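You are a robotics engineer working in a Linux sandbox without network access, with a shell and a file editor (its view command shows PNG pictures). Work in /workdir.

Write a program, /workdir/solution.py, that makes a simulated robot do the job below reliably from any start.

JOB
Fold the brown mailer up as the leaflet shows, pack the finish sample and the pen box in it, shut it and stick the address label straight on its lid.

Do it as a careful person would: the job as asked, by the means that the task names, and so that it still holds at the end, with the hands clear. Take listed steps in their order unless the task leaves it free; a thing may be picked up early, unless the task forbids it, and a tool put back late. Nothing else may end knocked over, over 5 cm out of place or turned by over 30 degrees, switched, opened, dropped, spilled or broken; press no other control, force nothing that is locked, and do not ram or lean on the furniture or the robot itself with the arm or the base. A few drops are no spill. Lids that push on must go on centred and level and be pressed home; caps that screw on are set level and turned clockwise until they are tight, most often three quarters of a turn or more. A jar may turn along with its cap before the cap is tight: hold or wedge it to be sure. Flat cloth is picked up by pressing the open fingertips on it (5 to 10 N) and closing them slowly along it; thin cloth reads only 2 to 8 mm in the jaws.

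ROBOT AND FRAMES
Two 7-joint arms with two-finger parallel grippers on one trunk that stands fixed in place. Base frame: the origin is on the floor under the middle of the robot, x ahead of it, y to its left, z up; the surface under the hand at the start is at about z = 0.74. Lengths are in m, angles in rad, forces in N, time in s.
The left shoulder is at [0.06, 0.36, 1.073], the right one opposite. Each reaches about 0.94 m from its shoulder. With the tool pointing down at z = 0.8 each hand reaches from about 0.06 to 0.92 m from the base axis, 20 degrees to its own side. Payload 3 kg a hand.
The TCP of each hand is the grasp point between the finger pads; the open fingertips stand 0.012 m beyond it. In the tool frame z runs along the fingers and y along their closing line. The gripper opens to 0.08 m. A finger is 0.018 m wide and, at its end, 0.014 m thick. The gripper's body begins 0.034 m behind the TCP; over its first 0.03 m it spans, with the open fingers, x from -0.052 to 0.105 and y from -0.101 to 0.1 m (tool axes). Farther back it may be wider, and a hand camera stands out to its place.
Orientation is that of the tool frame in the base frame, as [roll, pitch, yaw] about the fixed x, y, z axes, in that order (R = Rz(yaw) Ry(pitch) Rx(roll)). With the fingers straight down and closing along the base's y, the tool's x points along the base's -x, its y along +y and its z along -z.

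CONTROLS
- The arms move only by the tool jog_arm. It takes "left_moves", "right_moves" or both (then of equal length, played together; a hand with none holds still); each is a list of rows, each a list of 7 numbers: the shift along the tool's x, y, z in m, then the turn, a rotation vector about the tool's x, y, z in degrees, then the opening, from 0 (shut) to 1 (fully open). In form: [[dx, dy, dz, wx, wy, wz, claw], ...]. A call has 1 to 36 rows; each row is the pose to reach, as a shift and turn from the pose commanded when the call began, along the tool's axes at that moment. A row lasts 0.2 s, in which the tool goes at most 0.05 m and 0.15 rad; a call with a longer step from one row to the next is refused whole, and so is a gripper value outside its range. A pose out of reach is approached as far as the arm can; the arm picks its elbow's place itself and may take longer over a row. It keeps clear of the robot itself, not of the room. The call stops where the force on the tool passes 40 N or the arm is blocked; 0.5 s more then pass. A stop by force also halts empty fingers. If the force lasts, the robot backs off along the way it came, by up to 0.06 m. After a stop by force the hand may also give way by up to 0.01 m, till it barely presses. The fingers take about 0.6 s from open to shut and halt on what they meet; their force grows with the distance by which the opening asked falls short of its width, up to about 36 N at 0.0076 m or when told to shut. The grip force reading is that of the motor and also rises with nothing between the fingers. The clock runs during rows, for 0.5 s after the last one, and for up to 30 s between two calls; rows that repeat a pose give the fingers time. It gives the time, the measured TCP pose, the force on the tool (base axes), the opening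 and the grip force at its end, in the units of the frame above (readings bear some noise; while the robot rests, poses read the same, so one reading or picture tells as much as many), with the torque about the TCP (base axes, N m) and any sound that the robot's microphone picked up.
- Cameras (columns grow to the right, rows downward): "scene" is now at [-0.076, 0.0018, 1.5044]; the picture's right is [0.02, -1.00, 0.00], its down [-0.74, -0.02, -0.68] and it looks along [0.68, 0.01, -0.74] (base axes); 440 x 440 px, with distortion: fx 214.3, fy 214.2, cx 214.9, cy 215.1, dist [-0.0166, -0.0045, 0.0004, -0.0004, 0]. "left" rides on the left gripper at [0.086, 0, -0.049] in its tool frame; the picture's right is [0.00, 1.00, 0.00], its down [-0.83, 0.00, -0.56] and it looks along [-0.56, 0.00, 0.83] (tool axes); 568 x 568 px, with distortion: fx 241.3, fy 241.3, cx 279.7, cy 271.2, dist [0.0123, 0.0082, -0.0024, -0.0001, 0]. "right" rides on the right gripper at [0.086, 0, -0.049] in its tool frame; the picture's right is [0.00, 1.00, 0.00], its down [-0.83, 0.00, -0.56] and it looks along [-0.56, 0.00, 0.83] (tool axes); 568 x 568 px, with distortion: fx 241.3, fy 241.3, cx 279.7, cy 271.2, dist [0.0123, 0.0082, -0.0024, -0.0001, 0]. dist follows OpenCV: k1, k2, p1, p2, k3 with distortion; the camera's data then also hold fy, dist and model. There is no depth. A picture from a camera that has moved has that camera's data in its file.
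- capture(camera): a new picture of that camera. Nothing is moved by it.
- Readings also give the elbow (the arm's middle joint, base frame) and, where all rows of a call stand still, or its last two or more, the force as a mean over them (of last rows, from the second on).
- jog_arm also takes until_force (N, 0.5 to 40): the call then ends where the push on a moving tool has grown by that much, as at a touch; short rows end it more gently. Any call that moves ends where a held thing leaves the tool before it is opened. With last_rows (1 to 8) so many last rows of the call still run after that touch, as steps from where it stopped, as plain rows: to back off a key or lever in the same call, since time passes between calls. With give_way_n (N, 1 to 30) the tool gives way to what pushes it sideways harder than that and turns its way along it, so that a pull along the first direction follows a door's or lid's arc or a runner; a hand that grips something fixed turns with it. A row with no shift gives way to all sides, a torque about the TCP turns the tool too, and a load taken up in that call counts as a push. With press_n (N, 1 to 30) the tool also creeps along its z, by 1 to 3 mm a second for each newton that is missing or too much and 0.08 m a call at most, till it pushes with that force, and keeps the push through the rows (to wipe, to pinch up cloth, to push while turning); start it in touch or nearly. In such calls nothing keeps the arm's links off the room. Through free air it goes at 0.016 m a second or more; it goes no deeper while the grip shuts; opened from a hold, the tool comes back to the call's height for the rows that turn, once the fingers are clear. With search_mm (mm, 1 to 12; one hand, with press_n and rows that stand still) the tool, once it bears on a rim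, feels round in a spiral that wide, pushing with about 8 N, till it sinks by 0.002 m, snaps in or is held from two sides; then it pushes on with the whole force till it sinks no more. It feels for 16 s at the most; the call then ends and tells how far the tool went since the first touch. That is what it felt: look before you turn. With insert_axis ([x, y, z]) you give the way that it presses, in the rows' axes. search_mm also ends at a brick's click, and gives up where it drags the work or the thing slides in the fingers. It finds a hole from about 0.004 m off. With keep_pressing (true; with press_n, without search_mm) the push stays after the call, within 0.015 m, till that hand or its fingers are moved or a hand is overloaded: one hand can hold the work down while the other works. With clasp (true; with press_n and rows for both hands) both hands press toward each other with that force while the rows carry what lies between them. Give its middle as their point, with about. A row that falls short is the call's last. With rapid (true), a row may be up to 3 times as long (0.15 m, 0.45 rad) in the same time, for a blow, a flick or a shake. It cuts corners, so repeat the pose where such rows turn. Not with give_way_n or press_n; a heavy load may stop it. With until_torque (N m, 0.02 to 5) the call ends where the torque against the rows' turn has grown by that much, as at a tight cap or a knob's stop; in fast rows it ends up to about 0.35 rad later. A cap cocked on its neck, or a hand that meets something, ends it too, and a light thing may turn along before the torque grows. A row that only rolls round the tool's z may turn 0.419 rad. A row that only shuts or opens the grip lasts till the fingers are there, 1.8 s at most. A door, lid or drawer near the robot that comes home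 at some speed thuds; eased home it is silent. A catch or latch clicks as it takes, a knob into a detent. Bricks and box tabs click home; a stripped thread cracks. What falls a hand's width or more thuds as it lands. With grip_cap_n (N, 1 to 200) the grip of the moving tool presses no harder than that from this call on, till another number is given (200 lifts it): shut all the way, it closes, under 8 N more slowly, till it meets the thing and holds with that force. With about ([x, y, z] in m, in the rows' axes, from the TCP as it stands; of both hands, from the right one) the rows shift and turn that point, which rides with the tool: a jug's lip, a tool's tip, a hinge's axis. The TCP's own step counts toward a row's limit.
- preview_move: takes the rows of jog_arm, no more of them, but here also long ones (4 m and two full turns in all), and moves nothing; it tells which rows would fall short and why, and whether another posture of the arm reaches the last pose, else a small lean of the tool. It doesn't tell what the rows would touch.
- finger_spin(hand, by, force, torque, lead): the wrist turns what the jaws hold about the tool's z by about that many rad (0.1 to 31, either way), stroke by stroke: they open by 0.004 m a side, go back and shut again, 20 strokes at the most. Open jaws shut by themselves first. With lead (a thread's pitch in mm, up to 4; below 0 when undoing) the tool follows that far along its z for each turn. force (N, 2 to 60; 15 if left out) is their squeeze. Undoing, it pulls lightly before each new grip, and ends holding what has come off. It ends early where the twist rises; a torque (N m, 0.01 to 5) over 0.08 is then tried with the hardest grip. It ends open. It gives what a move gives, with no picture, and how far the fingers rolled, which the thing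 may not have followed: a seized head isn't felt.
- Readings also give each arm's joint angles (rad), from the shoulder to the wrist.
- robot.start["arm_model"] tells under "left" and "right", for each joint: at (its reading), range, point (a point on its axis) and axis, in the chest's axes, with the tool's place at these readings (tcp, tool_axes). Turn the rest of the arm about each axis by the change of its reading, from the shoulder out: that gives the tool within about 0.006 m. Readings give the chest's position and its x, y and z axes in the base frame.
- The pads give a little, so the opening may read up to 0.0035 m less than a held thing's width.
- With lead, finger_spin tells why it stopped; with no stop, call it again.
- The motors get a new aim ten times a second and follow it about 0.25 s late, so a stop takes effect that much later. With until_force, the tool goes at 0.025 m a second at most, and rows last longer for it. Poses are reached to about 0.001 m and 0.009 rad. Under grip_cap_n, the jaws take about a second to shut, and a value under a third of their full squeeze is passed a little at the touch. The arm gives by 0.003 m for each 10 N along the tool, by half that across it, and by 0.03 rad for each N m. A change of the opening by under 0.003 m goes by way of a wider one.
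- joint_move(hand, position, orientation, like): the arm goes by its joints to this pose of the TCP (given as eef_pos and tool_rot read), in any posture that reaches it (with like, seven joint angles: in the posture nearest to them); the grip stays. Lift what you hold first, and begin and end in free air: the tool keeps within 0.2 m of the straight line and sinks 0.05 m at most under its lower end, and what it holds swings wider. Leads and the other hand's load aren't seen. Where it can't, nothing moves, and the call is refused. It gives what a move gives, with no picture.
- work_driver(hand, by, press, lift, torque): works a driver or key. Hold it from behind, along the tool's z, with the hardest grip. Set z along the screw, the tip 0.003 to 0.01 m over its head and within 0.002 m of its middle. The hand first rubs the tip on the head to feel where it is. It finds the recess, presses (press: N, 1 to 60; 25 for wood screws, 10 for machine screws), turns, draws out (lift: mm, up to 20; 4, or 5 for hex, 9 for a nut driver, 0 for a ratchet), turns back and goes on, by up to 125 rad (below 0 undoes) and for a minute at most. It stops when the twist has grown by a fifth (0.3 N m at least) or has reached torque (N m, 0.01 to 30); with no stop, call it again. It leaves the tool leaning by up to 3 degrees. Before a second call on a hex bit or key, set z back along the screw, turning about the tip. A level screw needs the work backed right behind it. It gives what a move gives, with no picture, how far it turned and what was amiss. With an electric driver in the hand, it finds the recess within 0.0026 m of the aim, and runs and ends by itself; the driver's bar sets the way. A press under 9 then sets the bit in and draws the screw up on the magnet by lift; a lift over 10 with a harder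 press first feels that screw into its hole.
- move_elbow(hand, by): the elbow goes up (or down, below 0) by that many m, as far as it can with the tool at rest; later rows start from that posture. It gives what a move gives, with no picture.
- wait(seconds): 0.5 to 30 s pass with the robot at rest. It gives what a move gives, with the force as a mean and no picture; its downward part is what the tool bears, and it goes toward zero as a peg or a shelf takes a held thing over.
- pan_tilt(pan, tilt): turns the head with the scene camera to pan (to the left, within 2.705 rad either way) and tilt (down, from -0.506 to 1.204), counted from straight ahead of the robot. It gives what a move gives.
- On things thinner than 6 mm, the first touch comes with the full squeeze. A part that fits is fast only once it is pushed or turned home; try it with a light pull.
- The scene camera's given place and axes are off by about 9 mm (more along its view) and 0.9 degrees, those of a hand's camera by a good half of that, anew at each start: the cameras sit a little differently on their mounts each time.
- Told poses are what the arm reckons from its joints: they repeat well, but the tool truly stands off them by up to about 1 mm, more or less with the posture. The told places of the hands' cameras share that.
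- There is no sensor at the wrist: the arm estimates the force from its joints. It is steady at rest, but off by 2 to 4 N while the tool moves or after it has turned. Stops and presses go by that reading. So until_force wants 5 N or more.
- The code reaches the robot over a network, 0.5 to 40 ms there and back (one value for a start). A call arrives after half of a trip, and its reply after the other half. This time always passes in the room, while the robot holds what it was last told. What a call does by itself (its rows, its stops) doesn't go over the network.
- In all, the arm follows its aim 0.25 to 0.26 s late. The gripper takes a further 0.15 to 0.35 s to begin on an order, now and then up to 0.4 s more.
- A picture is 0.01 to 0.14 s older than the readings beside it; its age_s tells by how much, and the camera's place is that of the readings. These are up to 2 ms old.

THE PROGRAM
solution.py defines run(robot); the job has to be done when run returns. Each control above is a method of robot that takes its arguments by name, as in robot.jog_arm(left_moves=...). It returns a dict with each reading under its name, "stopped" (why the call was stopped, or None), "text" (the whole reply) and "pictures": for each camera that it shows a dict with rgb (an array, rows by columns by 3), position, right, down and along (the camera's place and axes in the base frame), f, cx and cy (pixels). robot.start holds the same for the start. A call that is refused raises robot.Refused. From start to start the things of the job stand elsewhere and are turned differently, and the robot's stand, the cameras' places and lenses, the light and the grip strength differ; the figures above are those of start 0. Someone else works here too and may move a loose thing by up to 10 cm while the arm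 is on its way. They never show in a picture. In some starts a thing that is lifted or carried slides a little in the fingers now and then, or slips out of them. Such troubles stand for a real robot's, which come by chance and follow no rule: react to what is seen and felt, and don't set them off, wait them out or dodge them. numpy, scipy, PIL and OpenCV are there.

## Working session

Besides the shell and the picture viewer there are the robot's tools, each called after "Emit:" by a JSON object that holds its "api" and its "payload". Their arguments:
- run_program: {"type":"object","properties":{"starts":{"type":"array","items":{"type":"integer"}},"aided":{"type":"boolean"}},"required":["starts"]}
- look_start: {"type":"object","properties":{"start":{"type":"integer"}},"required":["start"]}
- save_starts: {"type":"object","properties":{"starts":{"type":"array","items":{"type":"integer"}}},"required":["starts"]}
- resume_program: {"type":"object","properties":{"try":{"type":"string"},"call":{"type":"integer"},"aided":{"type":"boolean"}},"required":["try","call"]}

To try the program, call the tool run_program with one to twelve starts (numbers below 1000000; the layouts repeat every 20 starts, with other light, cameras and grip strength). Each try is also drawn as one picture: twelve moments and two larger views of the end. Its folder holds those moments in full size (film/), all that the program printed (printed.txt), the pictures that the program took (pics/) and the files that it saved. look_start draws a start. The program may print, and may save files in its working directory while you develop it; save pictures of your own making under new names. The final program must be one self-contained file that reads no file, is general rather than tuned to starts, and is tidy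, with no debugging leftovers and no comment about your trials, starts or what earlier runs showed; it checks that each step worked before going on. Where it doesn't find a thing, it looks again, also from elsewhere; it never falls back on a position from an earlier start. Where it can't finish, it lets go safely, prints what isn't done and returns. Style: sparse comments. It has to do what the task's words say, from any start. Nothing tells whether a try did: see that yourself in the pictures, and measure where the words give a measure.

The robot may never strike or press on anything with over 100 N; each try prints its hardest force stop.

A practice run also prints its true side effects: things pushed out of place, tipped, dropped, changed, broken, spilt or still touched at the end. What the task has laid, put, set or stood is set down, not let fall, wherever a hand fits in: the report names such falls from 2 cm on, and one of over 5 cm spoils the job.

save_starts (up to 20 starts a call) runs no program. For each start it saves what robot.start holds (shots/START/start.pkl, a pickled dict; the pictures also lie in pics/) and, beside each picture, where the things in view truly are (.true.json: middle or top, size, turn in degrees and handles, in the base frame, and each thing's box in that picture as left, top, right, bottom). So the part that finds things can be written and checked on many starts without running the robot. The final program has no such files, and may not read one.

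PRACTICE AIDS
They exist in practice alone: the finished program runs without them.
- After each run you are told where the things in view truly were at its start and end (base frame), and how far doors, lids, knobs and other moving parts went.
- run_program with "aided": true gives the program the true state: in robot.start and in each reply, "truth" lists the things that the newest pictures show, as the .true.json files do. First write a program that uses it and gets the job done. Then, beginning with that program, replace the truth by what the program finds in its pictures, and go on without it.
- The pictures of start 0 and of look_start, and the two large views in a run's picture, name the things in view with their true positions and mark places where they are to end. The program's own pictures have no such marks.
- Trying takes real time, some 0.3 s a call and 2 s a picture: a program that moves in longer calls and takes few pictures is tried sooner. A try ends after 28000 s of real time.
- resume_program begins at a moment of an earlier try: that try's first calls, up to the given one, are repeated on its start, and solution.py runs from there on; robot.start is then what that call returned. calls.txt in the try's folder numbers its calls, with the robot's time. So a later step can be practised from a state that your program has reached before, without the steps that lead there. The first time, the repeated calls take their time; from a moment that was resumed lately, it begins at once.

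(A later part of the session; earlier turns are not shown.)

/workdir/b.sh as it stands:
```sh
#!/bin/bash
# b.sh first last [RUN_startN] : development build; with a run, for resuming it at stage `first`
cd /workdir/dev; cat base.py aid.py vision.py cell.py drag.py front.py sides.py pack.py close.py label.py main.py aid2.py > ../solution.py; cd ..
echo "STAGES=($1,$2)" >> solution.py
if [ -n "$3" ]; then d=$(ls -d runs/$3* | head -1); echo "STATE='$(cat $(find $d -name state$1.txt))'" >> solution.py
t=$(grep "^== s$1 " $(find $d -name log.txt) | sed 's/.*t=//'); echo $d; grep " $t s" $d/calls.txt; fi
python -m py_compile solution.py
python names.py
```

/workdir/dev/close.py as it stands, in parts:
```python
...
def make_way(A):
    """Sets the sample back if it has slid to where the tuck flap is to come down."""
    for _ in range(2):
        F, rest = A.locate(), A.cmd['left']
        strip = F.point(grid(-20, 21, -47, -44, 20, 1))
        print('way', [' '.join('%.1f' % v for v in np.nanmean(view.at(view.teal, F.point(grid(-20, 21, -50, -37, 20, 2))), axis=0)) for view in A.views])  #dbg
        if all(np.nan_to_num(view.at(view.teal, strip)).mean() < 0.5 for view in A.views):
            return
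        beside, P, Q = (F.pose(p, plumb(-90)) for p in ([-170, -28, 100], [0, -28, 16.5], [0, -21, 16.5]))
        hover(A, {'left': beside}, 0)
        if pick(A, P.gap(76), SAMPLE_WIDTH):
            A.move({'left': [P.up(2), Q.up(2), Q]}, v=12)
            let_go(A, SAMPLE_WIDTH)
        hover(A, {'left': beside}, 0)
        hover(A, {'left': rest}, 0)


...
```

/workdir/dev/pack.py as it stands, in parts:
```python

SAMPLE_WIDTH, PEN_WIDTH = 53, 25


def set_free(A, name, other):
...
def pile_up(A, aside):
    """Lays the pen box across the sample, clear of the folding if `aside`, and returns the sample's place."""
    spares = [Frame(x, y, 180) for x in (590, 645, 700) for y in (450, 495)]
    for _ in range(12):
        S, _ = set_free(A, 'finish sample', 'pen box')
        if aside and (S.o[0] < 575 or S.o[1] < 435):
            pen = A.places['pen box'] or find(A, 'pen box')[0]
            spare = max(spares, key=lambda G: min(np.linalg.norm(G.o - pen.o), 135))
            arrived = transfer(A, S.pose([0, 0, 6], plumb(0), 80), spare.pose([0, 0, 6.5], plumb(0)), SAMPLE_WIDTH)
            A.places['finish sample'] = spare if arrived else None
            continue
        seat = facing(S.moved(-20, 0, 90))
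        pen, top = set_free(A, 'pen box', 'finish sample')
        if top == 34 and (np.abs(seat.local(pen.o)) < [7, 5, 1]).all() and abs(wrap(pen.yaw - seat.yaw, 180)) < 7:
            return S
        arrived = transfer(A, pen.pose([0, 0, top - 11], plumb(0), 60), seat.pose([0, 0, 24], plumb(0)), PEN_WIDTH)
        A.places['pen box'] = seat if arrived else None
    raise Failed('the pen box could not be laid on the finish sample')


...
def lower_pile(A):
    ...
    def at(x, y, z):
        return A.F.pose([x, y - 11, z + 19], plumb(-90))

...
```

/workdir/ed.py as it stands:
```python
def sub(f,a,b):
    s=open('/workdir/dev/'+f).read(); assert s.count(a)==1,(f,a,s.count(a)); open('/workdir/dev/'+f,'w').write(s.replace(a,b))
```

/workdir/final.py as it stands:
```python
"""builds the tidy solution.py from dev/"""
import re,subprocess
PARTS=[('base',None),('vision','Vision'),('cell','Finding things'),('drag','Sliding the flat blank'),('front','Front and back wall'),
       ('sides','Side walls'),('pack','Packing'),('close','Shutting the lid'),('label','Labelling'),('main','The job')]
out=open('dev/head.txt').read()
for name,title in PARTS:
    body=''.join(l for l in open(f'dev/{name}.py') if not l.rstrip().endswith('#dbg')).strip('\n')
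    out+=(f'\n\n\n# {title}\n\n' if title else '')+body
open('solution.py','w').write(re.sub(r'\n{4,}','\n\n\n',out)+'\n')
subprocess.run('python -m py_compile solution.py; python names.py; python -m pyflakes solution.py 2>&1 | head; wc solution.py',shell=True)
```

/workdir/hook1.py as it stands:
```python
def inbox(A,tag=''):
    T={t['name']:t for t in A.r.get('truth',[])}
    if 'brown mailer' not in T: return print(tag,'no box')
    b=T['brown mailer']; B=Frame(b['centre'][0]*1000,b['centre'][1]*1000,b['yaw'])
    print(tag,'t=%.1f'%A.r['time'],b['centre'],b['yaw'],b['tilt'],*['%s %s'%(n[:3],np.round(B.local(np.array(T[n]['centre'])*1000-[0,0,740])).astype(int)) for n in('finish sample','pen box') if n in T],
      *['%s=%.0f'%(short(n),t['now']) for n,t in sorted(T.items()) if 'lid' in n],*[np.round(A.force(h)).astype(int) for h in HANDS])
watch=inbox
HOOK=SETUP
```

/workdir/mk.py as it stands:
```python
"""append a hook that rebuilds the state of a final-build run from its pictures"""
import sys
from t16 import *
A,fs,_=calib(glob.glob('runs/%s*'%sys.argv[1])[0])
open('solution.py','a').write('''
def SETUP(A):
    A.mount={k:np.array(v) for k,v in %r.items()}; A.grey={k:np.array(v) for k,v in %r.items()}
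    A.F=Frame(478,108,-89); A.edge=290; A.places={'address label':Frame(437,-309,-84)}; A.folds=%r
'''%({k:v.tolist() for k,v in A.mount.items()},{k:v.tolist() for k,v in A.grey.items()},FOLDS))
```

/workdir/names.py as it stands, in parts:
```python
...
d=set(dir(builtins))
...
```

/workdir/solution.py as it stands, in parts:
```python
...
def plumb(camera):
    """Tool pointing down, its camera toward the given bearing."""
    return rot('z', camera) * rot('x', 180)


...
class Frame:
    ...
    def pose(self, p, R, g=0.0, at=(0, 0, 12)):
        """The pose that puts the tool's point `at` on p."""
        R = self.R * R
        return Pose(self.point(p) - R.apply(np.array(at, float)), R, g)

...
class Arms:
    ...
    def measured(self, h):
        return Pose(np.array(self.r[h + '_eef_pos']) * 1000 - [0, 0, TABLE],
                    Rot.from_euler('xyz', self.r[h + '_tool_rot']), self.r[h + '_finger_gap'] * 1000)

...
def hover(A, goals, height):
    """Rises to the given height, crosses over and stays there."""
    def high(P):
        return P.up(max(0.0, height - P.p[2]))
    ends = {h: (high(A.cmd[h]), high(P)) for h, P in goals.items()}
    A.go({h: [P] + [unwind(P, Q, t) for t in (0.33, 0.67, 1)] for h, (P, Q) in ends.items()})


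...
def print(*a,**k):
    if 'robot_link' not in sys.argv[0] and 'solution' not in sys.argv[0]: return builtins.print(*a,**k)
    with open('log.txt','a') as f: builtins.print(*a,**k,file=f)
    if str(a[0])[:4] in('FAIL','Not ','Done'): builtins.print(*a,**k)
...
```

```bash
cd /workdir; cat $(find runs/118_* -name log.txt) | tail -n +7 | cut -c1-170
```

```text
loc#2 t=486 0.99 d(0.5 -2.0 -0.2) err(-0.6 -2.1 -0.2)
 t=488.6 [0.48, 0.106, 0.741] -90.0 0 fin [-1  4 11] pen [-1 24 28] LLW=1 L=6 RLW=1 [-2  3  2] [-1 -1 -1]
 t=489.8 [0.48, 0.106, 0.741] -90.0 0 fin [-1  4 11] pen [-1 24 28] LLW=1 L=6 RLW=1 [0 3 2] [ 0 -1 -1]
 t=491.7 [0.478, 0.105, 0.741] -90.0 0 fin [-2  5 11] pen [-2 25 28] LLW=-1 L=4 RLW=1 [-1  3  1] [ 0 -1 -1]
wings t=492 M(2 0 1) 0/0 LBE=89 LIW=91 LOW=90 LWT=89 L=4 RIW=89 ROW=90 RWT=90 l(-3 -1 1|2.5) r(1 0 -1|2.5)
 t=496.3 [0.477, 0.105, 0.742] -90.0 0 fin [-2  5 12] pen [-2 25 28] LLW=99 L=3 RLW=1 [-2  2  2] [ 0 -3 -2]
spun t=496 M(2 -1 2) 0/0 LFE=89 LLW=99 TF=-3 l(-2 -2 2|2.5) r(3 0 -2|2.5)
 t=499.2 [0.477, 0.106, 0.742] -90.0 0 fin [-1  5 11] pen [-2 25 28] LLW=40 L=3 RLW=0 [-4  3  1] [-1 -4 -2]
back t=499 M(1 -1 2) 0/0 LLW=40 l(-3 -4 1|2.5) r(4 -1 -2|2.5)
 t=503.8 [0.477, 0.106, 0.742] -90.0 0 fin [-2  4 12] pen [-2 24 29] LLW=40 L=3 RLW=100 [-2  7  2] [ 1 -5  1]
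spun t=504 M(1 -1 2) 0/0 RLW=100 l(-7 -2 2|2.5) r(5 1 1|2.5)
 t=506.7 [0.477, 0.106, 0.742] -90.0 0 fin [-1  5 12] pen [-2 25 29] LLW=40 L=3 RLW=41 [-1  7  0] [-1 -3 -1]
back t=507 M(1 -1 2) 0/0 RFE=90 RLW=41 l(-7 -1 0|2.5) r(3 -1 -1|2.5)
 t=507.8 [0.477, 0.106, 0.741] -90.0 0 fin [-1  5 11] pen [-2 25 28] LLW=40 L=4 RLW=40 [-1  3  2] [0 0 0]
 t=508.7 [0.477, 0.106, 0.741] -90.0 0 fin [-1  5 11] pen [-2 25 28] LLW=40 L=4 RLW=40 [-1  0 -1] [ 1  0 -1]
 t=509.7 [0.477, 0.106, 0.741] -90.0 0 fin [-1  5 11] pen [-2 25 28] LLW=40 RLW=40 [-2  0  0] [ 0  1 -1]
creased t=510 M(1 -1 1) 0/0 LLW=40 RLW=40 l(0 -2 0|29.6) r(-1 0 -1|29.6)
== s12 [0.2,-0.0,-0.1,2.6,0.3,0.4,-1.0] [0.8,0.1,-0.2,2.4,0.2,0.4,-0.4] t=509.7
loc#3 t=510 0.97 d(-0.8 -1.6 -0.2) err(-1.4 -0.7 -0.4)
way ['0.0 0.0 0.0 0.0 0.0 0.4 1.0', '0.0 0.0 0.0 0.0 0.0 0.8 1.0']
== s13 [0.2,-0.0,-0.1,2.6,0.3,0.4,-1.0] [0.8,0.1,-0.2,2.4,0.2,0.4,-0.4] t=509.7
 t=515.2 [0.477, 0.106, 0.741] -90.0 0 fin [-1  5 11] pen [-2 25 28] LLW=40 RLW=40 [-4 -1 -1] [1 0 1]
loc#4 t=515 0.99 d(0.3 0.8 0.4) err(-1.1 0.0 -0.0)
 t=516.5 [0.477, 0.106, 0.741] -90.0 0 fin [-1  5 11] pen [-2 25 28] LLW=40 L=4 RLW=40 [-4  2 -1] [ 1 -2  0]
beside t=516 M(1 0 1) 0/0 RBE=90 l(-2 -4 -1|55.6) r(2 1 0|55.6)
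 t=518.6 [0.474, 0.107, 0.742] -90.0 0 fin [-1  5 12] pen [-2 24 29] LLW=102 L=5 RLW=102 [-5  2 -1] [ 2 -4  0]
in t=519 M(0 -3 2) 0/0 LLW=102 RLW=102 l(-2 -5 -1|43.5) r(4 2 1|43.7)
 t=521.4 [0.478, 0.107, 0.742] -90.0 0 fin [-1  5 11] pen [-1 24 28] LLW=142 L=6 RLW=142 [-4 -2  0] [ 1 -2  0]
deep t=521 M(0 1 2) 0/0 LLW=142 L=6 RLW=142 l(2 -4 0|24.1) r(2 1 0|22.3)
 t=522.9 [0.475, 0.106, 0.741] -90.0 0 fin [-1  4 11] pen [-2 23 28] LLW=172 L=5 RLW=172 [-4 -1 -1] [ 1 -1  0]
pinch t=524 M(1 -2 1) 0/0 LLW=172 RLW=172 l(0 -4 -1|5.0) r(1 1 0|5.3)
 t=526.6 [0.478, 0.104, 0.741] -87.0 0 fin [-1  4 11] pen [-1 23 28] LLW=172 L=5 RLW=100 [-4 -2 -1] [2 1 0]
 t=527.5 [0.478, 0.104, 0.742] -87.0 0 fin [-1  4 12] pen [-1 23 29] LLW=172 L=5 RLW=94 [-5 -1 -1] [2 2 0]
free t=528 M(3 1 2) 3/0 BW=87 RLW=94 l(1 -5 -1|4.8) r(-2 2 0|33.6)
== s14 [0.2,0.4,-0.1,2.3,1.5,1.2,0.4] [0.4,0.4,-0.1,2.3,1.7,1.0,0.5] t=527.5
```

```bash
cd /workdir && ./b.sh 12 16; python mk.py 114_start6223; cat hook1.py >> solution.py; cat >> solution.py <<'E'
def watch(A):
    if A.folds['wing left']==40: inbox(A,'%.1f z%.1f'%(A.measured('left').g,A.measured('left').p[2]-12))
def HOOK(A):
    SETUP(A); A.folds.update({'wing left':40,'wing right':40})
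E
```

```text
(no output)
```

Emit:
{"api": "resume_program", "payload": {"try": "114_start6223", "call": 304, "aided": true}}

```text
start 6223: the program ran to its end; ended at 589 s after 56 calls; force stops 0; side effects: none; picture: runs/119_start6223/film.png
truly, at the start (base frame, m): brown mailer middle [0.578, 0.047, 0.741], turned 73.0 degrees; finish sample middle [0.655, 0.292, 0.748], turned -96.0 degrees; brown mailer inside top [0.574, 0.048, 0.743], turned 73.0 degrees; pen box middle [0.418, 0.286, 0.748], turned -141.0 degrees; address label middle [0.437, -0.309, 0.815], turned -84.0 degrees; brown mailer left inner wall middle [0.526, -0.123, 0.741], turned to -0.0 degrees (shut 90.0, open 0.0); brown mailer left wall top middle [0.536, -0.092, 0.741], turned to -0.0 degrees (shut 90.0, open 0.0); brown mailer left outer wall middle [0.545, -0.061, 0.741], turned to -0.0 degrees (shut 90.0, open 0.0); brown mailer right lid wing middle [0.451, 0.183, 0.741], turned to 0.0 degrees (shut 90.0, open 0.0); label feeder middle [0.48, -0.305, 0.777], turned -84.0 degrees; brown mailer right back ear middle [0.532, 0.168, 0.741], turned to 0.0 degrees (shut 90.0, open 0.0); brown mailer left front ear middle [0.624, -0.074, 0.741], turned to -0.0 degrees (shut 90.0, open 0.0); brown mailer left back ear middle [0.472, -0.028, 0.741], turned to 0.0 degrees (shut 90.0, open 0.0); brown mailer lid middle [0.424, 0.094, 0.741], turned to -0.0 degrees (shut 90.0, open 0.0); brown mailer right wall top middle [0.62, 0.187, 0.741], turned to -0.0 degrees (shut 90.0, open 0.0); brown mailer right outer wall middle [0.611, 0.155, 0.741], turned to -0.0 degrees (shut 90.0, open 0.0)
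truly, at the end (base frame, m): brown mailer middle [0.48, 0.103, 0.741], turned -89.0 degrees; finish sample middle [0.482, 0.115, 0.751], turned 3.0 degrees; pen box middle [0.496, 0.118, 0.768], turned -102.0 degrees; address label middle [0.437, -0.309, 0.815], turned -84.0 degrees; brown mailer lid middle [0.485, 0.103, 0.822], turned to 63.5 degrees (shut 90.0, open 0.0); brown mailer tuck flap middle [0.433, 0.102, 0.818], turned to 100.0 degrees (shut 90.0, open 0.0); brown mailer right lid wing middle [0.477, 0.033, 0.802], turned to 95.0 degrees (shut 90.0, open 0.0); brown mailer right wall top middle [0.481, 0.023, 0.8], turned to 91.5 degrees (shut 90.0, open 0.0); brown mailer left lid wing middle [0.474, 0.175, 0.802], turned to 91.4 degrees (shut 90.0, open 0.0); brown mailer left wall top middle [0.479, 0.183, 0.8], turned to 91.6 degrees (shut 90.0, open 0.0); brown mailer front wall middle [0.425, 0.102, 0.771], turned to 84.1 degrees (shut 90.0, open 0.0); brown mailer right front ear middle [0.449, 0.023, 0.772], turned to 89.4 degrees (shut 90.0, open 0.0); brown mailer right inner wall middle [0.481, 0.027, 0.772], turned to 87.8 degrees (shut 90.0, open 0.0); brown mailer right outer wall middle [0.481, 0.02, 0.771], turned to 89.5 degrees (shut 90.0, open 0.0); brown mailer back wall middle [0.531, 0.104, 0.771], turned to 91.3 degrees (shut 90.0, open 0.0); brown mailer left front ear middle [0.447, 0.183, 0.772], turned to 89.4 degrees (shut 90.0, open 0.0)
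truly, parts that move: brown mailer left inner wall turns from 90 (shut) to 0 (open) degrees: -0 at the start, -0 to 90.7 on the way, 87.7 at the end; brown mailer left wall top turns from 90 (shut) to 0 (open) degrees: -0 at the start, -0 to 92.1 on the way, 91.6 at the end; brown mailer left outer wall turns from 90 (shut) to 0 (open) degrees: -0 at the start, -0 to 89.9 on the way, 89.5 at the end; brown mailer right lid wing turns from 90 (shut) to 0 (open) degrees: 0 at the start, 0 to 172 on the way, 95 at the end; brown mailer right back ear turns from 90 (shut) to 0 (open) degrees: 0 at the start, 0 to 89.5 on the way, 89.4 at the end; brown mailer left front ear turns from 90 (shut) to 0 (open) degrees: -0 at the start, -0 to 89.5 on the way, 89.4 at the end; brown mailer left back ear turns from 90 (shut) to 0 (open) degrees: 0 at the start, 0 to 89.5 on the way, 89.5 at the end; brown mailer lid turns from 90 (shut) to 0 (open) degrees: -0 at the start, -0 to 79.2 on the way, 63.5 at the end
FAILED the lid does not stay shut
```

```bash
cd /workdir; cat $(find runs/119_* -name log.txt) | cut -c1-150 | awk 'NR<=24 || /home|shut|FAIL|STOP/'
```

```text
== s12 [0.2,-0.0,-0.1,2.7,0.3,0.4,-1.0] [0.8,0.1,-0.2,2.4,0.2,0.4,-0.4] t=509.0
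loc#1 t=509 0.97 d(0.1 -5.0 -1.4) err(-1.8 -1.0 -0.4)
way ['0.0 0.8 1.0 1.0 1.0 1.0 1.0', '0.3 1.0 1.0 1.0 1.0 1.0 1.0']
0.0 z99.7 t=512.1 [0.474, 0.106, 0.741] -90.0 0 fin [ 0 -5 11] pen [-1 16 28] LLW=40 RLW=40 [-1  0 -1] [ 1 -1  0]
76.4 z56.4 t=514.1 [0.478, 0.091, 0.741] -92.0 0 fin [-2 -4 11] pen [-3 16 28] L=7 RLW=40 [-3  3 -1] [ 0 -1  0]
76.0 z19.7 t=515.6 [0.478, 0.094, 0.741] -93.0 0 fin [-1 -5 11] pen [-2 16 28] RLW=40 [-1  0  2] [-1 -1  0]
53.1 z16.0 t=517.6 [0.478, 0.095, 0.741] -93.0 0 fin [-13  -4  11] pen [-14  16  28] RLW=40 [-2  2  3] [ 0 -1  0]
53.1 z16.0 t=519.2 [0.478, 0.095, 0.741] -93.0 0 fin [-13   3  11] pen [-13  24  28] RLW=40 [-5  2  1] [ 0 -1  0]
69.1 z15.8 t=520.3 [0.478, 0.095, 0.741] -93.0 0 fin [-13   3  11] pen [-13  24  28] RLW=40 [-4  1  2] [ 0 -1 -1]
69.1 z85.7 t=521.4 [0.478, 0.095, 0.741] -93.0 0 fin [-13   3  11] pen [-13  24  28] LLW=46 L=7 RLW=40 [-3  0  0] [ 0 -2 -1]
0.0 z100.2 t=523.4 [0.478, 0.095, 0.741] -93.0 0 fin [-13   3  11] pen [-13  24  28] LLW=46 RLW=40 [-2  1  0] [ 0 -1 -1]
29.8 z158.5 t=525.9 [0.478, 0.095, 0.741] -93.0 0 fin [-13   3  11] pen [-13  24  28] LLW=46 L=7 RLW=40 [-1  2  0] [-1 -1 -1]
loc#2 t=526 0.91 d(11.0 5.1 -3.1) err(-1.8 -0.1 -0.5) TF=5/-5
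way ['0.0 0.0 0.0 0.0 0.1 0.7 0.8', '0.0 0.0 0.0 0.0 0.7 0.9 1.0']
== s13 [0.3,-0.0,-0.1,2.6,0.3,0.4,-1.0] [0.8,0.1,-0.2,2.4,0.2,0.4,-0.4] t=525.9
55.6 z116.0 t=531.5 [0.478, 0.095, 0.741] -93.0 0 fin [-13   3  11] pen [-13  24  28] LLW=46 RLW=40 [-4 -1 -1] [1 1 0]
loc#3 t=532 1.00 d(0.5 -0.6 0.3) err(-1.2 -0.7 -0.2)
55.6 z116.2 t=532.8 [0.478, 0.095, 0.741] -93.0 0 fin [-13   3  11] pen [-13  24  28] LLW=46 L=7 RLW=40 [-4 -2  0] [1 1 0]
beside t=533 M(1 1 1) 0/0 LBE=89 LIW=87 LLW=46 LOW=90 LWT=92 L=7 RBE=89 RIW=88 RLW=40 ROW=90 RWT=92 l(3 -4 0|55.6) r(-1 1 0|55.6)
44.1 z115.2 t=534.9 [0.474, 0.096, 0.742] -93.0 0 fin [-12   3  12] pen [-13  23  29] LLW=101 L=7 RLW=100 [-5  2 -2] [ 2 -3  0]
in t=535 M(0 -3 2) 0/0 LLW=101 RLW=100 TF=-5 l(-2 -5 -2|44.1)e(-2 0 -0/0) r(2 2 0|43.5)
22.3 z115.0 t=538.0 [0.478, 0.1, 0.741] -93.0 0 fin [-13   3  11] pen [-14  22  28] LLW=146 L=6 RLW=136 [-4 -2 -1] [ 2 -2  2]
deep t=538 M(-4 0 1) 0/0 LLW=146 RLW=136 l(2 -4 -1|22.3) r(2 2 2|22.1)
5.7 z115.3 t=539.8 [0.475, 0.101, 0.741] -93.0 0 fin [-12   3  11] pen [-14  22  28] LLW=172 L=5 RLW=172 [-5 -1 -2] [2 0 2]
STOP 566.3 stopped in row 7 (left hand): the force on the tool changed by as much as was asked; the c [] []
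STOP 577.1 stopped in row 6 (right hand): the force on the tool changed by as much as was asked; the  [] []
home z69.6 t=577 M(1 1 1) -1/0 LLW=92 L=79 TF=96 l(0 -1 5|63.6) r(0 -1 5|69.9)
FAILED the lid does not stay shut
```

```bash
cd /workdir && PYTHONPATH=. python - <<'E'
from ed import sub
sub('close.py',"""        beside, P, Q = (F.pose(p, plumb(-90)) for p in ([-170, -28, 100], [0, -28, 16.5], [0, -21, 16.5]))
        hover(A, {'left': beside}, 0)
""","""        beside, P, Q = (F.pose(p, plumb(-90)) for p in ([-170, -45, 100], [PILE_X, -28, 16.5], [PILE_X, -21, 16.5]))
        for goal in (beside, P):
            hover(A, {'left': goal}, 112)
""")
sub('close.py',"""        hover(A, {'left': beside}, 0)
        hover(A, {'left': rest}, 0)
""","""        for goal in (beside, rest):
            hover(A, {'left': goal}, 112)
""")
sub('pack.py',"SAMPLE_WIDTH, PEN_WIDTH = 53, 25\n","SAMPLE_WIDTH, PEN_WIDTH = 53, 25\nPILE_X = 1.5  # midway between the lid's wings\n")
sub('pack.py',"A.F.pose([x, y - 11, z + 19]","A.F.pose([x + PILE_X, y - 11, z + 19]")
E
for f in $(find runs/113_* runs/111_* -name log.txt); do awk '/^== s10/{p=1} /^slide/{p=0} p&&/^fin/{a=$0} p&&/^pen/{b=$0} END{print a, b}' $f; done | python -c "
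import sys,re,numpy as np
o=[]
for l in sys.stdin:
    m=re.findall(r'\((-?\d+) (-?\d+) (-?\d+)\)',l)
    if len(m)==2:
        s,p=np.array(m,float); a=np.radians(s[2]); d=p[:2]-s[:2]; o.append('%.0f'%(d@[-np.sin(a),np.cos(a)]))
print(o)"
./b.sh 12 16; python mk.py 114_start6223; cat >> hook1.py <<'E'
def watch(A):
    if A.folds['wing left']==40: inbox(A,'%.1f z%.1f'%(A.measured('left').g,A.measured('left').p[2]-12))
def HOOK(A):
    SETUP(A); A.folds.update({'wing left':40,'wing right':40})
E
cat hook1.py >> solution.py
```

```text
['2', '0', '1', '1', '0', '-2', '1', '2', '-1', '-2', '2', '-2', '-1', '0', '2', '0', '0', '2', '1', '-1', '0', '1', '-2']
```

Emit:
{"api": "resume_program", "payload": {"try": "114_start6223", "call": 304, "aided": true}}

```text
start 6223: the program ran to its end; ended at 585 s after 52 calls; force stops 0; side effects: none; picture: runs/120_start6223/film.png
truly, at the start (base frame, m): brown mailer middle [0.578, 0.047, 0.741], turned 73.0 degrees; finish sample middle [0.655, 0.292, 0.748], turned -96.0 degrees; brown mailer inside top [0.574, 0.048, 0.743], turned 73.0 degrees; pen box middle [0.418, 0.286, 0.748], turned -141.0 degrees; address label middle [0.437, -0.309, 0.815], turned -84.0 degrees; brown mailer left inner wall middle [0.526, -0.123, 0.741], turned to -0.0 degrees (shut 90.0, open 0.0); brown mailer left wall top middle [0.536, -0.092, 0.741], turned to -0.0 degrees (shut 90.0, open 0.0); brown mailer left outer wall middle [0.545, -0.061, 0.741], turned to -0.0 degrees (shut 90.0, open 0.0); brown mailer right lid wing middle [0.451, 0.183, 0.741], turned to 0.0 degrees (shut 90.0, open 0.0); label feeder middle [0.48, -0.305, 0.777], turned -84.0 degrees; brown mailer right back ear middle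 [0.532, 0.168, 0.741], turned to 0.0 degrees (shut 90.0, open 0.0); brown mailer left front ear middle [0.624, -0.074, 0.741], turned to -0.0 degrees (shut 90.0, open 0.0); brown mailer left back ear middle [0.472, -0.028, 0.741], turned to 0.0 degrees (shut 90.0, open 0.0); brown mailer lid middle [0.424, 0.094, 0.741], turned to -0.0 degrees (shut 90.0, open 0.0); brown mailer right wall top middle [0.62, 0.187, 0.741], turned to -0.0 degrees (shut 90.0, open 0.0); brown mailer right outer wall middle [0.611, 0.155, 0.741], turned to -0.0 degrees (shut 90.0, open 0.0)
truly, at the end (base frame, m): brown mailer middle [0.476, 0.117, 0.741], turned -88.0 degrees; address label middle [0.437, -0.309, 0.815], turned -84.0 degrees; brown mailer lid middle [0.477, 0.117, 0.798], turned to 92.1 degrees (shut 90.0, open 0.0); brown mailer right wall top middle [0.479, 0.037, 0.801], turned to 90.0 degrees (shut 90.0, open 0.0); brown mailer tuck flap middle [0.428, 0.116, 0.77], turned to 87.2 degrees (shut 90.0, open 0.0); brown mailer front wall middle [0.422, 0.115, 0.77], turned to 83.6 degrees (shut 90.0, open 0.0); brown mailer right lid wing middle [0.481, 0.047, 0.777], turned to 94.2 degrees (shut 90.0, open 0.0); brown mailer right front ear middle [0.447, 0.036, 0.772], turned to 89.5 degrees (shut 90.0, open 0.0); brown mailer right inner wall middle [0.479, 0.041, 0.772], turned to 89.3 degrees (shut 90.0, open 0.0); brown mailer left wall top middle [0.474, 0.198, 0.801], turned to 88.2 degrees (shut 90.0, open 0.0); brown mailer right outer wall middle [0.479, 0.034, 0.771], turned to 89.5 degrees (shut 90.0, open 0.0); brown mailer back wall middle [0.528, 0.119, 0.771], turned to 90.6 degrees (shut 90.0, open 0.0); brown mailer left front ear middle [0.441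, 0.196, 0.772], turned to 89.6 degrees (shut 90.0, open 0.0); brown mailer left inner wall middle [0.474, 0.194, 0.772], turned to 91.1 degrees (shut 90.0, open 0.0); brown mailer left outer wall middle [0.473, 0.201, 0.771], turned to 89.5 degrees (shut 90.0, open 0.0); label feeder middle [0.48, -0.305, 0.777], turned -84.0 degrees
truly, parts that move: brown mailer left inner wall turns from 90 (shut) to 0 (open) degrees: -0 at the start, -0 to 91.1 on the way, 91.1 at the end; brown mailer left wall top turns from 90 (shut) to 0 (open) degrees: -0 at the start, -0 to 88.6 on the way, 88.2 at the end; brown mailer left outer wall turns from 90 (shut) to 0 (open) degrees: -0 at the start, -0 to 90.4 on the way, 89.5 at the end; brown mailer right lid wing turns from 90 (shut) to 0 (open) degrees: 0 at the start, 0 to 172 on the way, 94.2 at the end; brown mailer right back ear turns from 90 (shut) to 0 (open) degrees: 0 at the start, 0 to 89.5 on the way, 89.4 at the end; brown mailer left front ear turns from 90 (shut) to 0 (open) degrees: -0 at the start, -0 to 90.1 on the way, 89.6 at the end; brown mailer left back ear turns from 90 (shut) to 0 (open) degrees: 0 at the start, 0 to 89.5 on the way, 89.5 at the end; brown mailer lid turns from 90 (shut) to 0 (open) degrees: -0 at the start, -0 to 92.1 on the way, 92.1 at the end
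```

```bash
cd /workdir; cat $(find runs/120_* -name log.txt) | cut -c1-150 | awk 'NR<=16 || /home|shut|FAIL|STOP/'
```

```text
== s12 [0.2,-0.0,-0.1,2.7,0.3,0.4,-1.0] [0.8,0.1,-0.2,2.4,0.2,0.4,-0.4] t=509.0
loc#1 t=509 0.98 d(0.1 -5.0 -1.4) err(-1.8 -1.0 -0.4)
way ['0.0 0.8 1.0 1.0 1.0 1.0 1.0', '0.3 1.0 1.0 1.0 1.0 1.0 1.0']
0.0 z100.3 t=512.1 [0.474, 0.106, 0.741] -90.0 0 fin [ 0 -5 11] pen [-1 16 28] LLW=40 RLW=40 [-1  1 -1] [1 0 0]
0.0 z98.8 t=514.0 [0.474, 0.106, 0.741] -90.0 0 fin [ 0 -5 11] pen [-1 16 28] LLW=40 L=4 RLW=40 [-2  3 -1] [ 0 -1  0]
76.4 z57.0 t=515.4 [0.474, 0.106, 0.741] -90.0 0 fin [ 0 -5 11] pen [-1 16 28] L=4 [-3  1 -1] [ 0 -1  0]
76.4 z16.0 t=516.9 [0.474, 0.106, 0.741] -90.0 0 fin [ 0 -5 11] pen [-1 16 28] [-1  0  2] [ 0 -1  0]
53.1 z15.9 t=518.5 [0.474, 0.106, 0.741] -90.0 0 fin [-1 -5 12] pen [-2 16 29] [-1 -1  2] [ 0 -1  0]
53.1 z16.0 t=520.1 [0.474, 0.106, 0.741] -90.0 0 fin [ 0  2 12] pen [-1 23 29] [-4  0  0] [ 0 -1  0]
69.3 z16.0 t=521.2 [0.474, 0.106, 0.741] -90.0 0 fin [ 0  2 11] pen [-1 23 28] [-2  0  2] [ 0 -1  0]
69.3 z85.3 t=522.3 [0.474, 0.106, 0.741] -90.0 0 fin [ 0  2 11] pen [-1 23 28] L=4 RLW=40 [-3  0 -1] [ 0 -1  0]
0.0 z100.0 t=524.3 [0.474, 0.106, 0.741] -90.0 0 fin [ 0  2 11] pen [-1 23 28] LLW=40 RLW=40 [-3  2  0] [ 0 -1  0]
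29.8 z157.8 t=526.8 [0.474, 0.106, 0.741] -90.0 0 fin [ 0  2 11] pen [-1 23 28] LLW=40 RLW=40 [0 2 0] [ 0 -1  0]
loc#2 t=527 0.98 d(0.2 -0.0 0.0) err(-1.6 -1.0 -0.4)
way ['0.0 0.0 0.0 0.0 0.6 1.0 1.0', '0.0 0.0 0.0 0.0 0.9 1.0 1.0']
== s13 [0.3,-0.0,-0.1,2.6,0.3,0.4,-1.0] [0.8,0.1,-0.2,2.4,0.2,0.4,-0.4] t=526.8
STOP 566.5 stopped in row 6 (left hand): the force on the tool changed by as much as was asked; the c [] []
STOP 579.3 stopped in row 10 (right hand): the force on the tool changed by as much as was asked; the [] []
home z59.4 t=579 M(2 -2 1) -1/0 L=92 TF=87 l(1 -2 2|64.0) r(1 0 3|70.3)
shut t=585 M(2 -2 1) -1/0 BW=91 L=92 TF=87 l(-1 3 4|0.0) r(0 -1 -2|70.1)
```

```bash
cd /workdir && PYTHONPATH=. python - <<'E'
from ed import sub
sub('pack.py',"< [7, 5, 1]).all()","< 5).all()")
E
rm -rf old/dev_121; cp -r dev old/dev_121; python final.py 2>&1 | tail -1; python unused.py | head -2; diff old/solution_114.py solution.py
```

```text
 1573  8843 66831 solution.py
twice []
unused ['run'] ['run'] {'dark'}
1030a1031
> PILE_X = 1.5  # midway between the lid's wings
1102c1103
<         if top == 34 and (np.abs(seat.local(pen.o)) < [7, 5, 1]).all() and abs(wrap(pen.yaw - seat.yaw, 180)) < 7:
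---
>         if top == 34 and (np.abs(seat.local(pen.o)) < 5).all() and abs(wrap(pen.yaw - seat.yaw, 180)) < 7:
1130c1131
<         return A.F.pose([x, y - 11, z + 19], plumb(-90))
---
>         return A.F.pose([x + PILE_X, y - 11, z + 19], plumb(-90))
1198c1199
<     return F.pose(HINGE + [side * (72 + u), -v - 2, 58], rot('z', -side * angle) * leaning(side, 10), g)
---
>     return F.pose(HINGE + [side * (72 + u), 1 - v, 58], rot('z', -side * angle) * leaning(side, 10), g)
1234c1235
<             A.go(both(wing_grip, F, (0,)))
---
>             A.go(both(wing_grip, F, *((0, gap) for gap in (20, 16, 12, 8, 4, 0))))
1254a1256,1272
> def make_way(A):
>     """Sets the sample back if it has slid to where the tuck flap is to come down."""
>     for _ in range(2):
>         F, rest = A.locate(), A.cmd['left']
>         strip = F.point(grid(-20, 21, -47, -44, 20, 1))
>         if all(np.nan_to_num(view.at(view.teal, strip)).mean() < 0.5 for view in A.views):
>             return
>         beside, P, Q = (F.pose(p, plumb(-90)) for p in ([-170, -45, 100], [PILE_X, -28, 16.5], [PILE_X, -21, 16.5]))
>         for goal in (beside, P):
>             hover(A, {'left': goal}, 112)
>         if pick(A, P.gap(76), SAMPLE_WIDTH):
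>             A.move({'left': [P.up(2), Q.up(2), Q]}, v=12)
>             let_go(A, SAMPLE_WIDTH)
>         for goal in (beside, rest):
>             hover(A, {'left': goal}, 112)
> 
> 
1530c1548
<        ('shutting it', (crease_wings, fold_wings, bend_flap, steer_flap, shut_lid)),
---
>        ('shutting it', (crease_wings, make_way, fold_wings, bend_flap, steer_flap, shut_lid)),
```

Emit:
{"api": "run_program", "payload": {"starts": [7000,7021,7042,7063,7085,7106,7128,7150,7171,7194,7217,7239]}}

```text
start 7000: the program ran to its end; ended at 628 s after 386 calls; force stops 0; side effects: none; picture: runs/121_start7000/film.png
truly, at the start (base frame, m): brown mailer middle [0.529, 0.032, 0.741], turned -169.0 degrees; finish sample middle [0.499, 0.256, 0.748], turned -172.0 degrees; brown mailer inside top [0.53, 0.028, 0.743], turned -169.0 degrees; pen box middle [0.533, 0.404, 0.748], turned 164.0 degrees; address label middle [0.674, -0.309, 0.815], turned -107.0 degrees; brown mailer lid middle [0.561, -0.125, 0.741], turned to -0.0 degrees (shut 90.0, open 0.0); brown mailer tuck flap middle [0.576, -0.199, 0.741], turned to -0.0 degrees (shut 90.0, open 0.0); brown mailer right lid wing middle [0.47, -0.144, 0.741], turned to 0.0 degrees (shut 90.0, open 0.0); brown mailer back wall middle [0.546, -0.047, 0.741], turned to -0.0 degrees (shut 90.0, open 0.0); brown mailer left lid wing middle [0.653, -0.106, 0.741], turned to 0.0 degrees (shut 90.0, open 0.0); brown mailer right back ear middle [0.445, -0.066, 0.741], turned to 0.0 degrees (shut 90.0, open 0.0); brown mailer left back ear middle [0.646, -0.025, 0.741], turned to 0.0 degrees (shut 90.0, open 0.0); label feeder middle [0.715, -0.322, 0.777], turned -107.0 degrees; brown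 mailer right outer wall middle [0.419, 0.01, 0.741], turned to -0.0 degrees (shut 90.0, open 0.0); brown mailer left outer wall middle [0.64, 0.055, 0.741], turned to -0.0 degrees (shut 90.0, open 0.0); brown mailer right wall top middle [0.386, 0.003, 0.741], turned to -0.0 degrees (shut 90.0, open 0.0)
truly, at the end (base frame, m): brown mailer middle [0.482, 0.132, 0.741], turned -87.0 degrees; address label middle [0.484, 0.114, 0.8], turned -88.0 degrees; label feeder middle [0.715, -0.322, 0.777], turned -107.0 degrees; brown mailer left wall top middle [0.478, 0.212, 0.801], turned to 89.3 degrees (shut 90.0, open 0.0); brown mailer left outer wall middle [0.477, 0.215, 0.771], turned to 89.5 degrees (shut 90.0, open 0.0); brown mailer left lid wing middle [0.481, 0.199, 0.777], turned to 103.3 degrees (shut 90.0, open 0.0); brown mailer left inner wall middle [0.478, 0.208, 0.772], turned to 90.0 degrees (shut 90.0, open 0.0); brown mailer left front ear middle [0.445, 0.21, 0.772], turned to 89.4 degrees (shut 90.0, open 0.0); brown mailer lid middle [0.484, 0.132, 0.798], turned to 92.7 degrees (shut 90.0, open 0.0); brown mailer back wall middle [0.534, 0.135, 0.771], turned to 89.9 degrees (shut 90.0, open 0.0); brown mailer tuck flap middle [0.434, 0.129, 0.77], turned to 86.5 degrees (shut 90.0, open 0.0); brown mailer front wall middle [0.427, 0.128, 0.77], turned to 83.6 degrees (shut 90.0, open 0.0); brown mailer right wall top middle [0.487, 0.051, 0.801], turned to 89.8 degrees (shut 90.0, open 0.0); brown mailer right lid wing middle [0.488, 0.063, 0.777], turned to 98.7 degrees (shut 90.0, open 0.0); brown mailer right inner wall middle [0.486, 0.055, 0.772], turned to 89.5 degrees (shut 90.0, open 0.0); brown mailer right outer wall middle [0.487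, 0.048, 0.771], turned to 89.5 degrees (shut 90.0, open 0.0)
truly, parts that move: brown mailer lid turns from 90 (shut) to 0 (open) degrees: -0 at the start, -2.1 to 92.7 on the way, 92.7 at the end; brown mailer tuck flap turns from 90 (shut) to 0 (open) degrees: -0 at the start, -30.5 to 115.7 on the way, 86.5 at the end; brown mailer right lid wing turns from 90 (shut) to 0 (open) degrees: 0 at the start, -0.3 to 172 on the way, 98.7 at the end; brown mailer back wall turns from 90 (shut) to 0 (open) degrees: -0 at the start, -4 to 95.7 on the way, 89.9 at the end; brown mailer left lid wing turns from 90 (shut) to 0 (open) degrees: 0 at the start, 0 to 172 on the way, 103.3 at the end; brown mailer right back ear turns from 90 (shut) to 0 (open) degrees: 0 at the start, -7.7 to 172 on the way, 89.7 at the end; brown mailer left back ear turns from 90 (shut) to 0 (open) degrees: 0 at the start, -1 to 172 on the way, 89.5 at the end; brown mailer right outer wall turns from 90 (shut) to 0 (open) degrees: -0 at the start, -2.1 to 90.8 on the way, 89.5 at the end
Done: the mailer is folded, packed, shut and labelled.

start 7021: the program ran to its end; ended at 598 s after 370 calls; force stops 0; side effects: none; picture: runs/121_start7021/film.png
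truly, at the start (base frame, m): brown mailer middle [0.505, -0.067, 0.741], turned -94.0 degrees; finish sample middle [0.55, 0.23, 0.748], turned -93.0 degrees; brown mailer inside top [0.509, -0.067, 0.743], turned -94.0 degrees; pen box middle [0.737, 0.15, 0.748], turned 17.0 degrees; address label middle [0.598, -0.364, 0.815], turned -58.0 degrees; label feeder middle [0.635, -0.341, 0.777], turned -58.0 degrees; brown mailer right inner wall middle [0.493, -0.244, 0.741], turned to -0.0 degrees (shut 90.0, open 0.0); brown mailer right wall top middle [0.495, -0.213, 0.741], turned to -0.0 degrees (shut 90.0, open 0.0); brown mailer right outer wall middle [0.497, -0.18, 0.741], turned to -0.0 degrees (shut 90.0, open 0.0); brown mailer right back ear middle [0.578, -0.175, 0.741], turned to 0.0 degrees (shut 90.0, open 0.0); brown mailer right front ear middle [0.419, -0.164, 0.741], turned to -0.0 degrees (shut 90.0, open 0.0); brown mailer left inner wall middle [0.518, 0.11, 0.741], turned to -0.0 degrees (shut 90.0, open 0.0); brown mailer left wall top middle [0.516, 0.078, 0.741], turned to -0.0 degrees (shut 90.0, open 0.0); brown mailer right lid wing middle [0.659, -0.172, 0.741], turned to 0.0 degrees (shut 90.0, open 0.0); brown mailer left back ear middle [0.592, 0.03, 0.741], turned to 0.0 degrees (shut 90.0, open 0.0); brown mailer left outer wall middle [0.513, 0.046, 0.741], turned to -0.0 degrees (shut 90.0, open 0.0)
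truly, at the end (base frame, m): brown mailer middle [0.491, 0.122, 0.741], turned -90.0 degrees; address label middle [0.493, 0.103, 0.8], turned -91.0 degrees; label feeder middle [0.635, -0.341, 0.777], turned -58.0 degrees; brown mailer left wall top middle [0.491, 0.202, 0.801], turned to 88.3 degrees (shut 90.0, open 0.0); brown mailer left outer wall middle [0.491, 0.205, 0.771], turned to 89.5 degrees (shut 90.0, open 0.0); brown mailer left lid wing middle [0.494, 0.189, 0.777], turned to 103.2 degrees (shut 90.0, open 0.0); brown mailer left inner wall middle [0.491, 0.198, 0.772], turned to 91.0 degrees (shut 90.0, open 0.0); brown mailer left front ear middle [0.459, 0.202, 0.772], turned to 89.5 degrees (shut 90.0, open 0.0); brown mailer lid middle [0.493, 0.122, 0.798], turned to 93.6 degrees (shut 90.0, open 0.0); brown mailer back wall middle [0.543, 0.121, 0.771], turned to 89.1 degrees (shut 90.0, open 0.0); brown mailer tuck flap middle [0.443, 0.122, 0.77], turned to 85.6 degrees (shut 90.0, open 0.0); brown mailer front wall middle [0.436, 0.122, 0.77], turned to 83.6 degrees (shut 90.0, open 0.0); brown mailer right wall top middle [0.49, 0.041, 0.801], turned to 90.0 degrees (shut 90.0, open 0.0); brown mailer right lid wing middle [0.494, 0.052, 0.777], turned to 95.0 degrees (shut 90.0, open 0.0); brown mailer right inner wall middle [0.49, 0.045, 0.772], turned to 89.3 degrees (shut 90.0, open 0.0); brown mailer right outer wall middle [0.49, 0.038, 0.771], turned to 89.5 degrees (shut 90.0, open 0.0)
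truly, parts that move: brown mailer right inner wall turns from 90 (shut) to 0 (open) degrees: -0 at the start, -0 to 109.2 on the way, 89.3 at the end; brown mailer right wall top turns from 90 (shut) to 0 (open) degrees: -0 at the start, -0 to 98.2 on the way, 90 at the end; brown mailer right outer wall turns from 90 (shut) to 0 (open) degrees: -0 at the start, -2.2 to 90.7 on the way, 89.5 at the end; brown mailer right back ear turns from 90 (shut) to 0 (open) degrees: 0 at the start, -8.6 to 172 on the way, 89.9 at the end; brown mailer right front ear turns from 90 (shut) to 0 (open) degrees: -0 at the start, -0.2 to 172 on the way, 89.8 at the end; brown mailer left inner wall turns from 90 (shut) to 0 (open) degrees: -0 at the start, -0 to 121.7 on the way, 91 at the end; brown mailer left wall top turns from 90 (shut) to 0 (open) degrees: -0 at the start, -0.2 to 90.1 on the way, 88.3 at the end; brown mailer right lid wing turns from 90 (shut) to 0 (open) degrees: 0 at the start, -0.8 to 172 on the way, 95 at the end
Done: the mailer is folded, packed, shut and labelled.

start 7042: the program ran to its end; ended at 615 s after 379 calls; force stops 0; side effects: none; picture: runs/121_start7042/film.png
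truly, at the start (base frame, m): brown mailer middle [0.436, -0.181, 0.741], turned -116.0 degrees; finish sample middle [0.485, 0.192, 0.748], turned -87.0 degrees; brown mailer inside top [0.44, -0.183, 0.743], turned -116.0 degrees; pen box middle [0.6, 0.127, 0.748], turned -115.0 degrees; address label middle [0.422, -0.505, 0.815], turned -90.0 degrees; leaflet middle [0.84, -0.12, 0.873], turned -86.0 degrees; brown mailer right back ear middle [0.463, -0.308, 0.741], turned to 0.0 degrees (shut 90.0, open 0.0); brown mailer right lid wing middle [0.54, -0.336, 0.741], turned to 0.0 degrees (shut 90.0, open 0.0); brown mailer right wall top middle [0.372, -0.312, 0.741], turned to -0.0 degrees (shut 90.0, open 0.0); brown mailer right outer wall middle [0.387, -0.282, 0.741], turned to -0.0 degrees (shut 90.0, open 0.0); label feeder middle [0.465, -0.505, 0.777], turned -90.0 degrees; brown mailer right inner wall middle [0.358, -0.341, 0.741], turned to -0.0 degrees (shut 90.0, open 0.0); brown mailer left inner wall middle [0.515, -0.021, 0.741], turned to -0.0 degrees (shut 90.0, open 0.0); brown mailer back wall middle [0.509, -0.217, 0.741], turned to -0.0 degrees (shut 90.0, open 0.0); brown mailer lid middle [0.581, -0.252, 0.741], turned to -0.0 degrees (shut 90.0, open 0.0); brown mailer left wall top middle [0.501, -0.05, 0.741], turned to -0.0 degrees (shut 90.0, open 0.0)
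truly, at the end (base frame, m): brown mailer middle [0.487, 0.091, 0.741], turned -92.0 degrees; address label middle [0.488, 0.072, 0.8], turned -94.0 degrees; brown mailer left wall top middle [0.49, 0.171, 0.801], turned to 89.3 degrees (shut 90.0, open 0.0); label feeder middle [0.465, -0.505, 0.777], turned -90.0 degrees; brown mailer left outer wall middle [0.49, 0.174, 0.771], turned to 89.5 degrees (shut 90.0, open 0.0); brown mailer left inner wall middle [0.489, 0.167, 0.772], turned to 90.0 degrees (shut 90.0, open 0.0); brown mailer left lid wing middle [0.492, 0.158, 0.777], turned to 103.0 degrees (shut 90.0, open 0.0); brown mailer left front ear middle [0.457, 0.172, 0.772], turned to 89.5 degrees (shut 90.0, open 0.0); brown mailer lid middle [0.488, 0.091, 0.798], turned to 92.7 degrees (shut 90.0, open 0.0); brown mailer back wall middle [0.538, 0.089, 0.771], turned to 89.9 degrees (shut 90.0, open 0.0); leaflet middle [0.84, -0.12, 0.873], turned -86.0 degrees; brown mailer tuck flap middle [0.438, 0.093, 0.77], turned to 86.5 degrees (shut 90.0, open 0.0); brown mailer front wall middle [0.432, 0.093, 0.77], turned to 83.5 degrees (shut 90.0, open 0.0); painted swatch middle [0.915, 0.37, 0.749], turned -109.0 degrees; brown mailer right wall top middle [0.484, 0.011, 0.801], turned to 89.2 degrees (shut 90.0, open 0.0); brown mailer right lid wing middle [0.487, 0.024, 0.777], turned to 102.8 degrees (shut 90.0, open 0.0)
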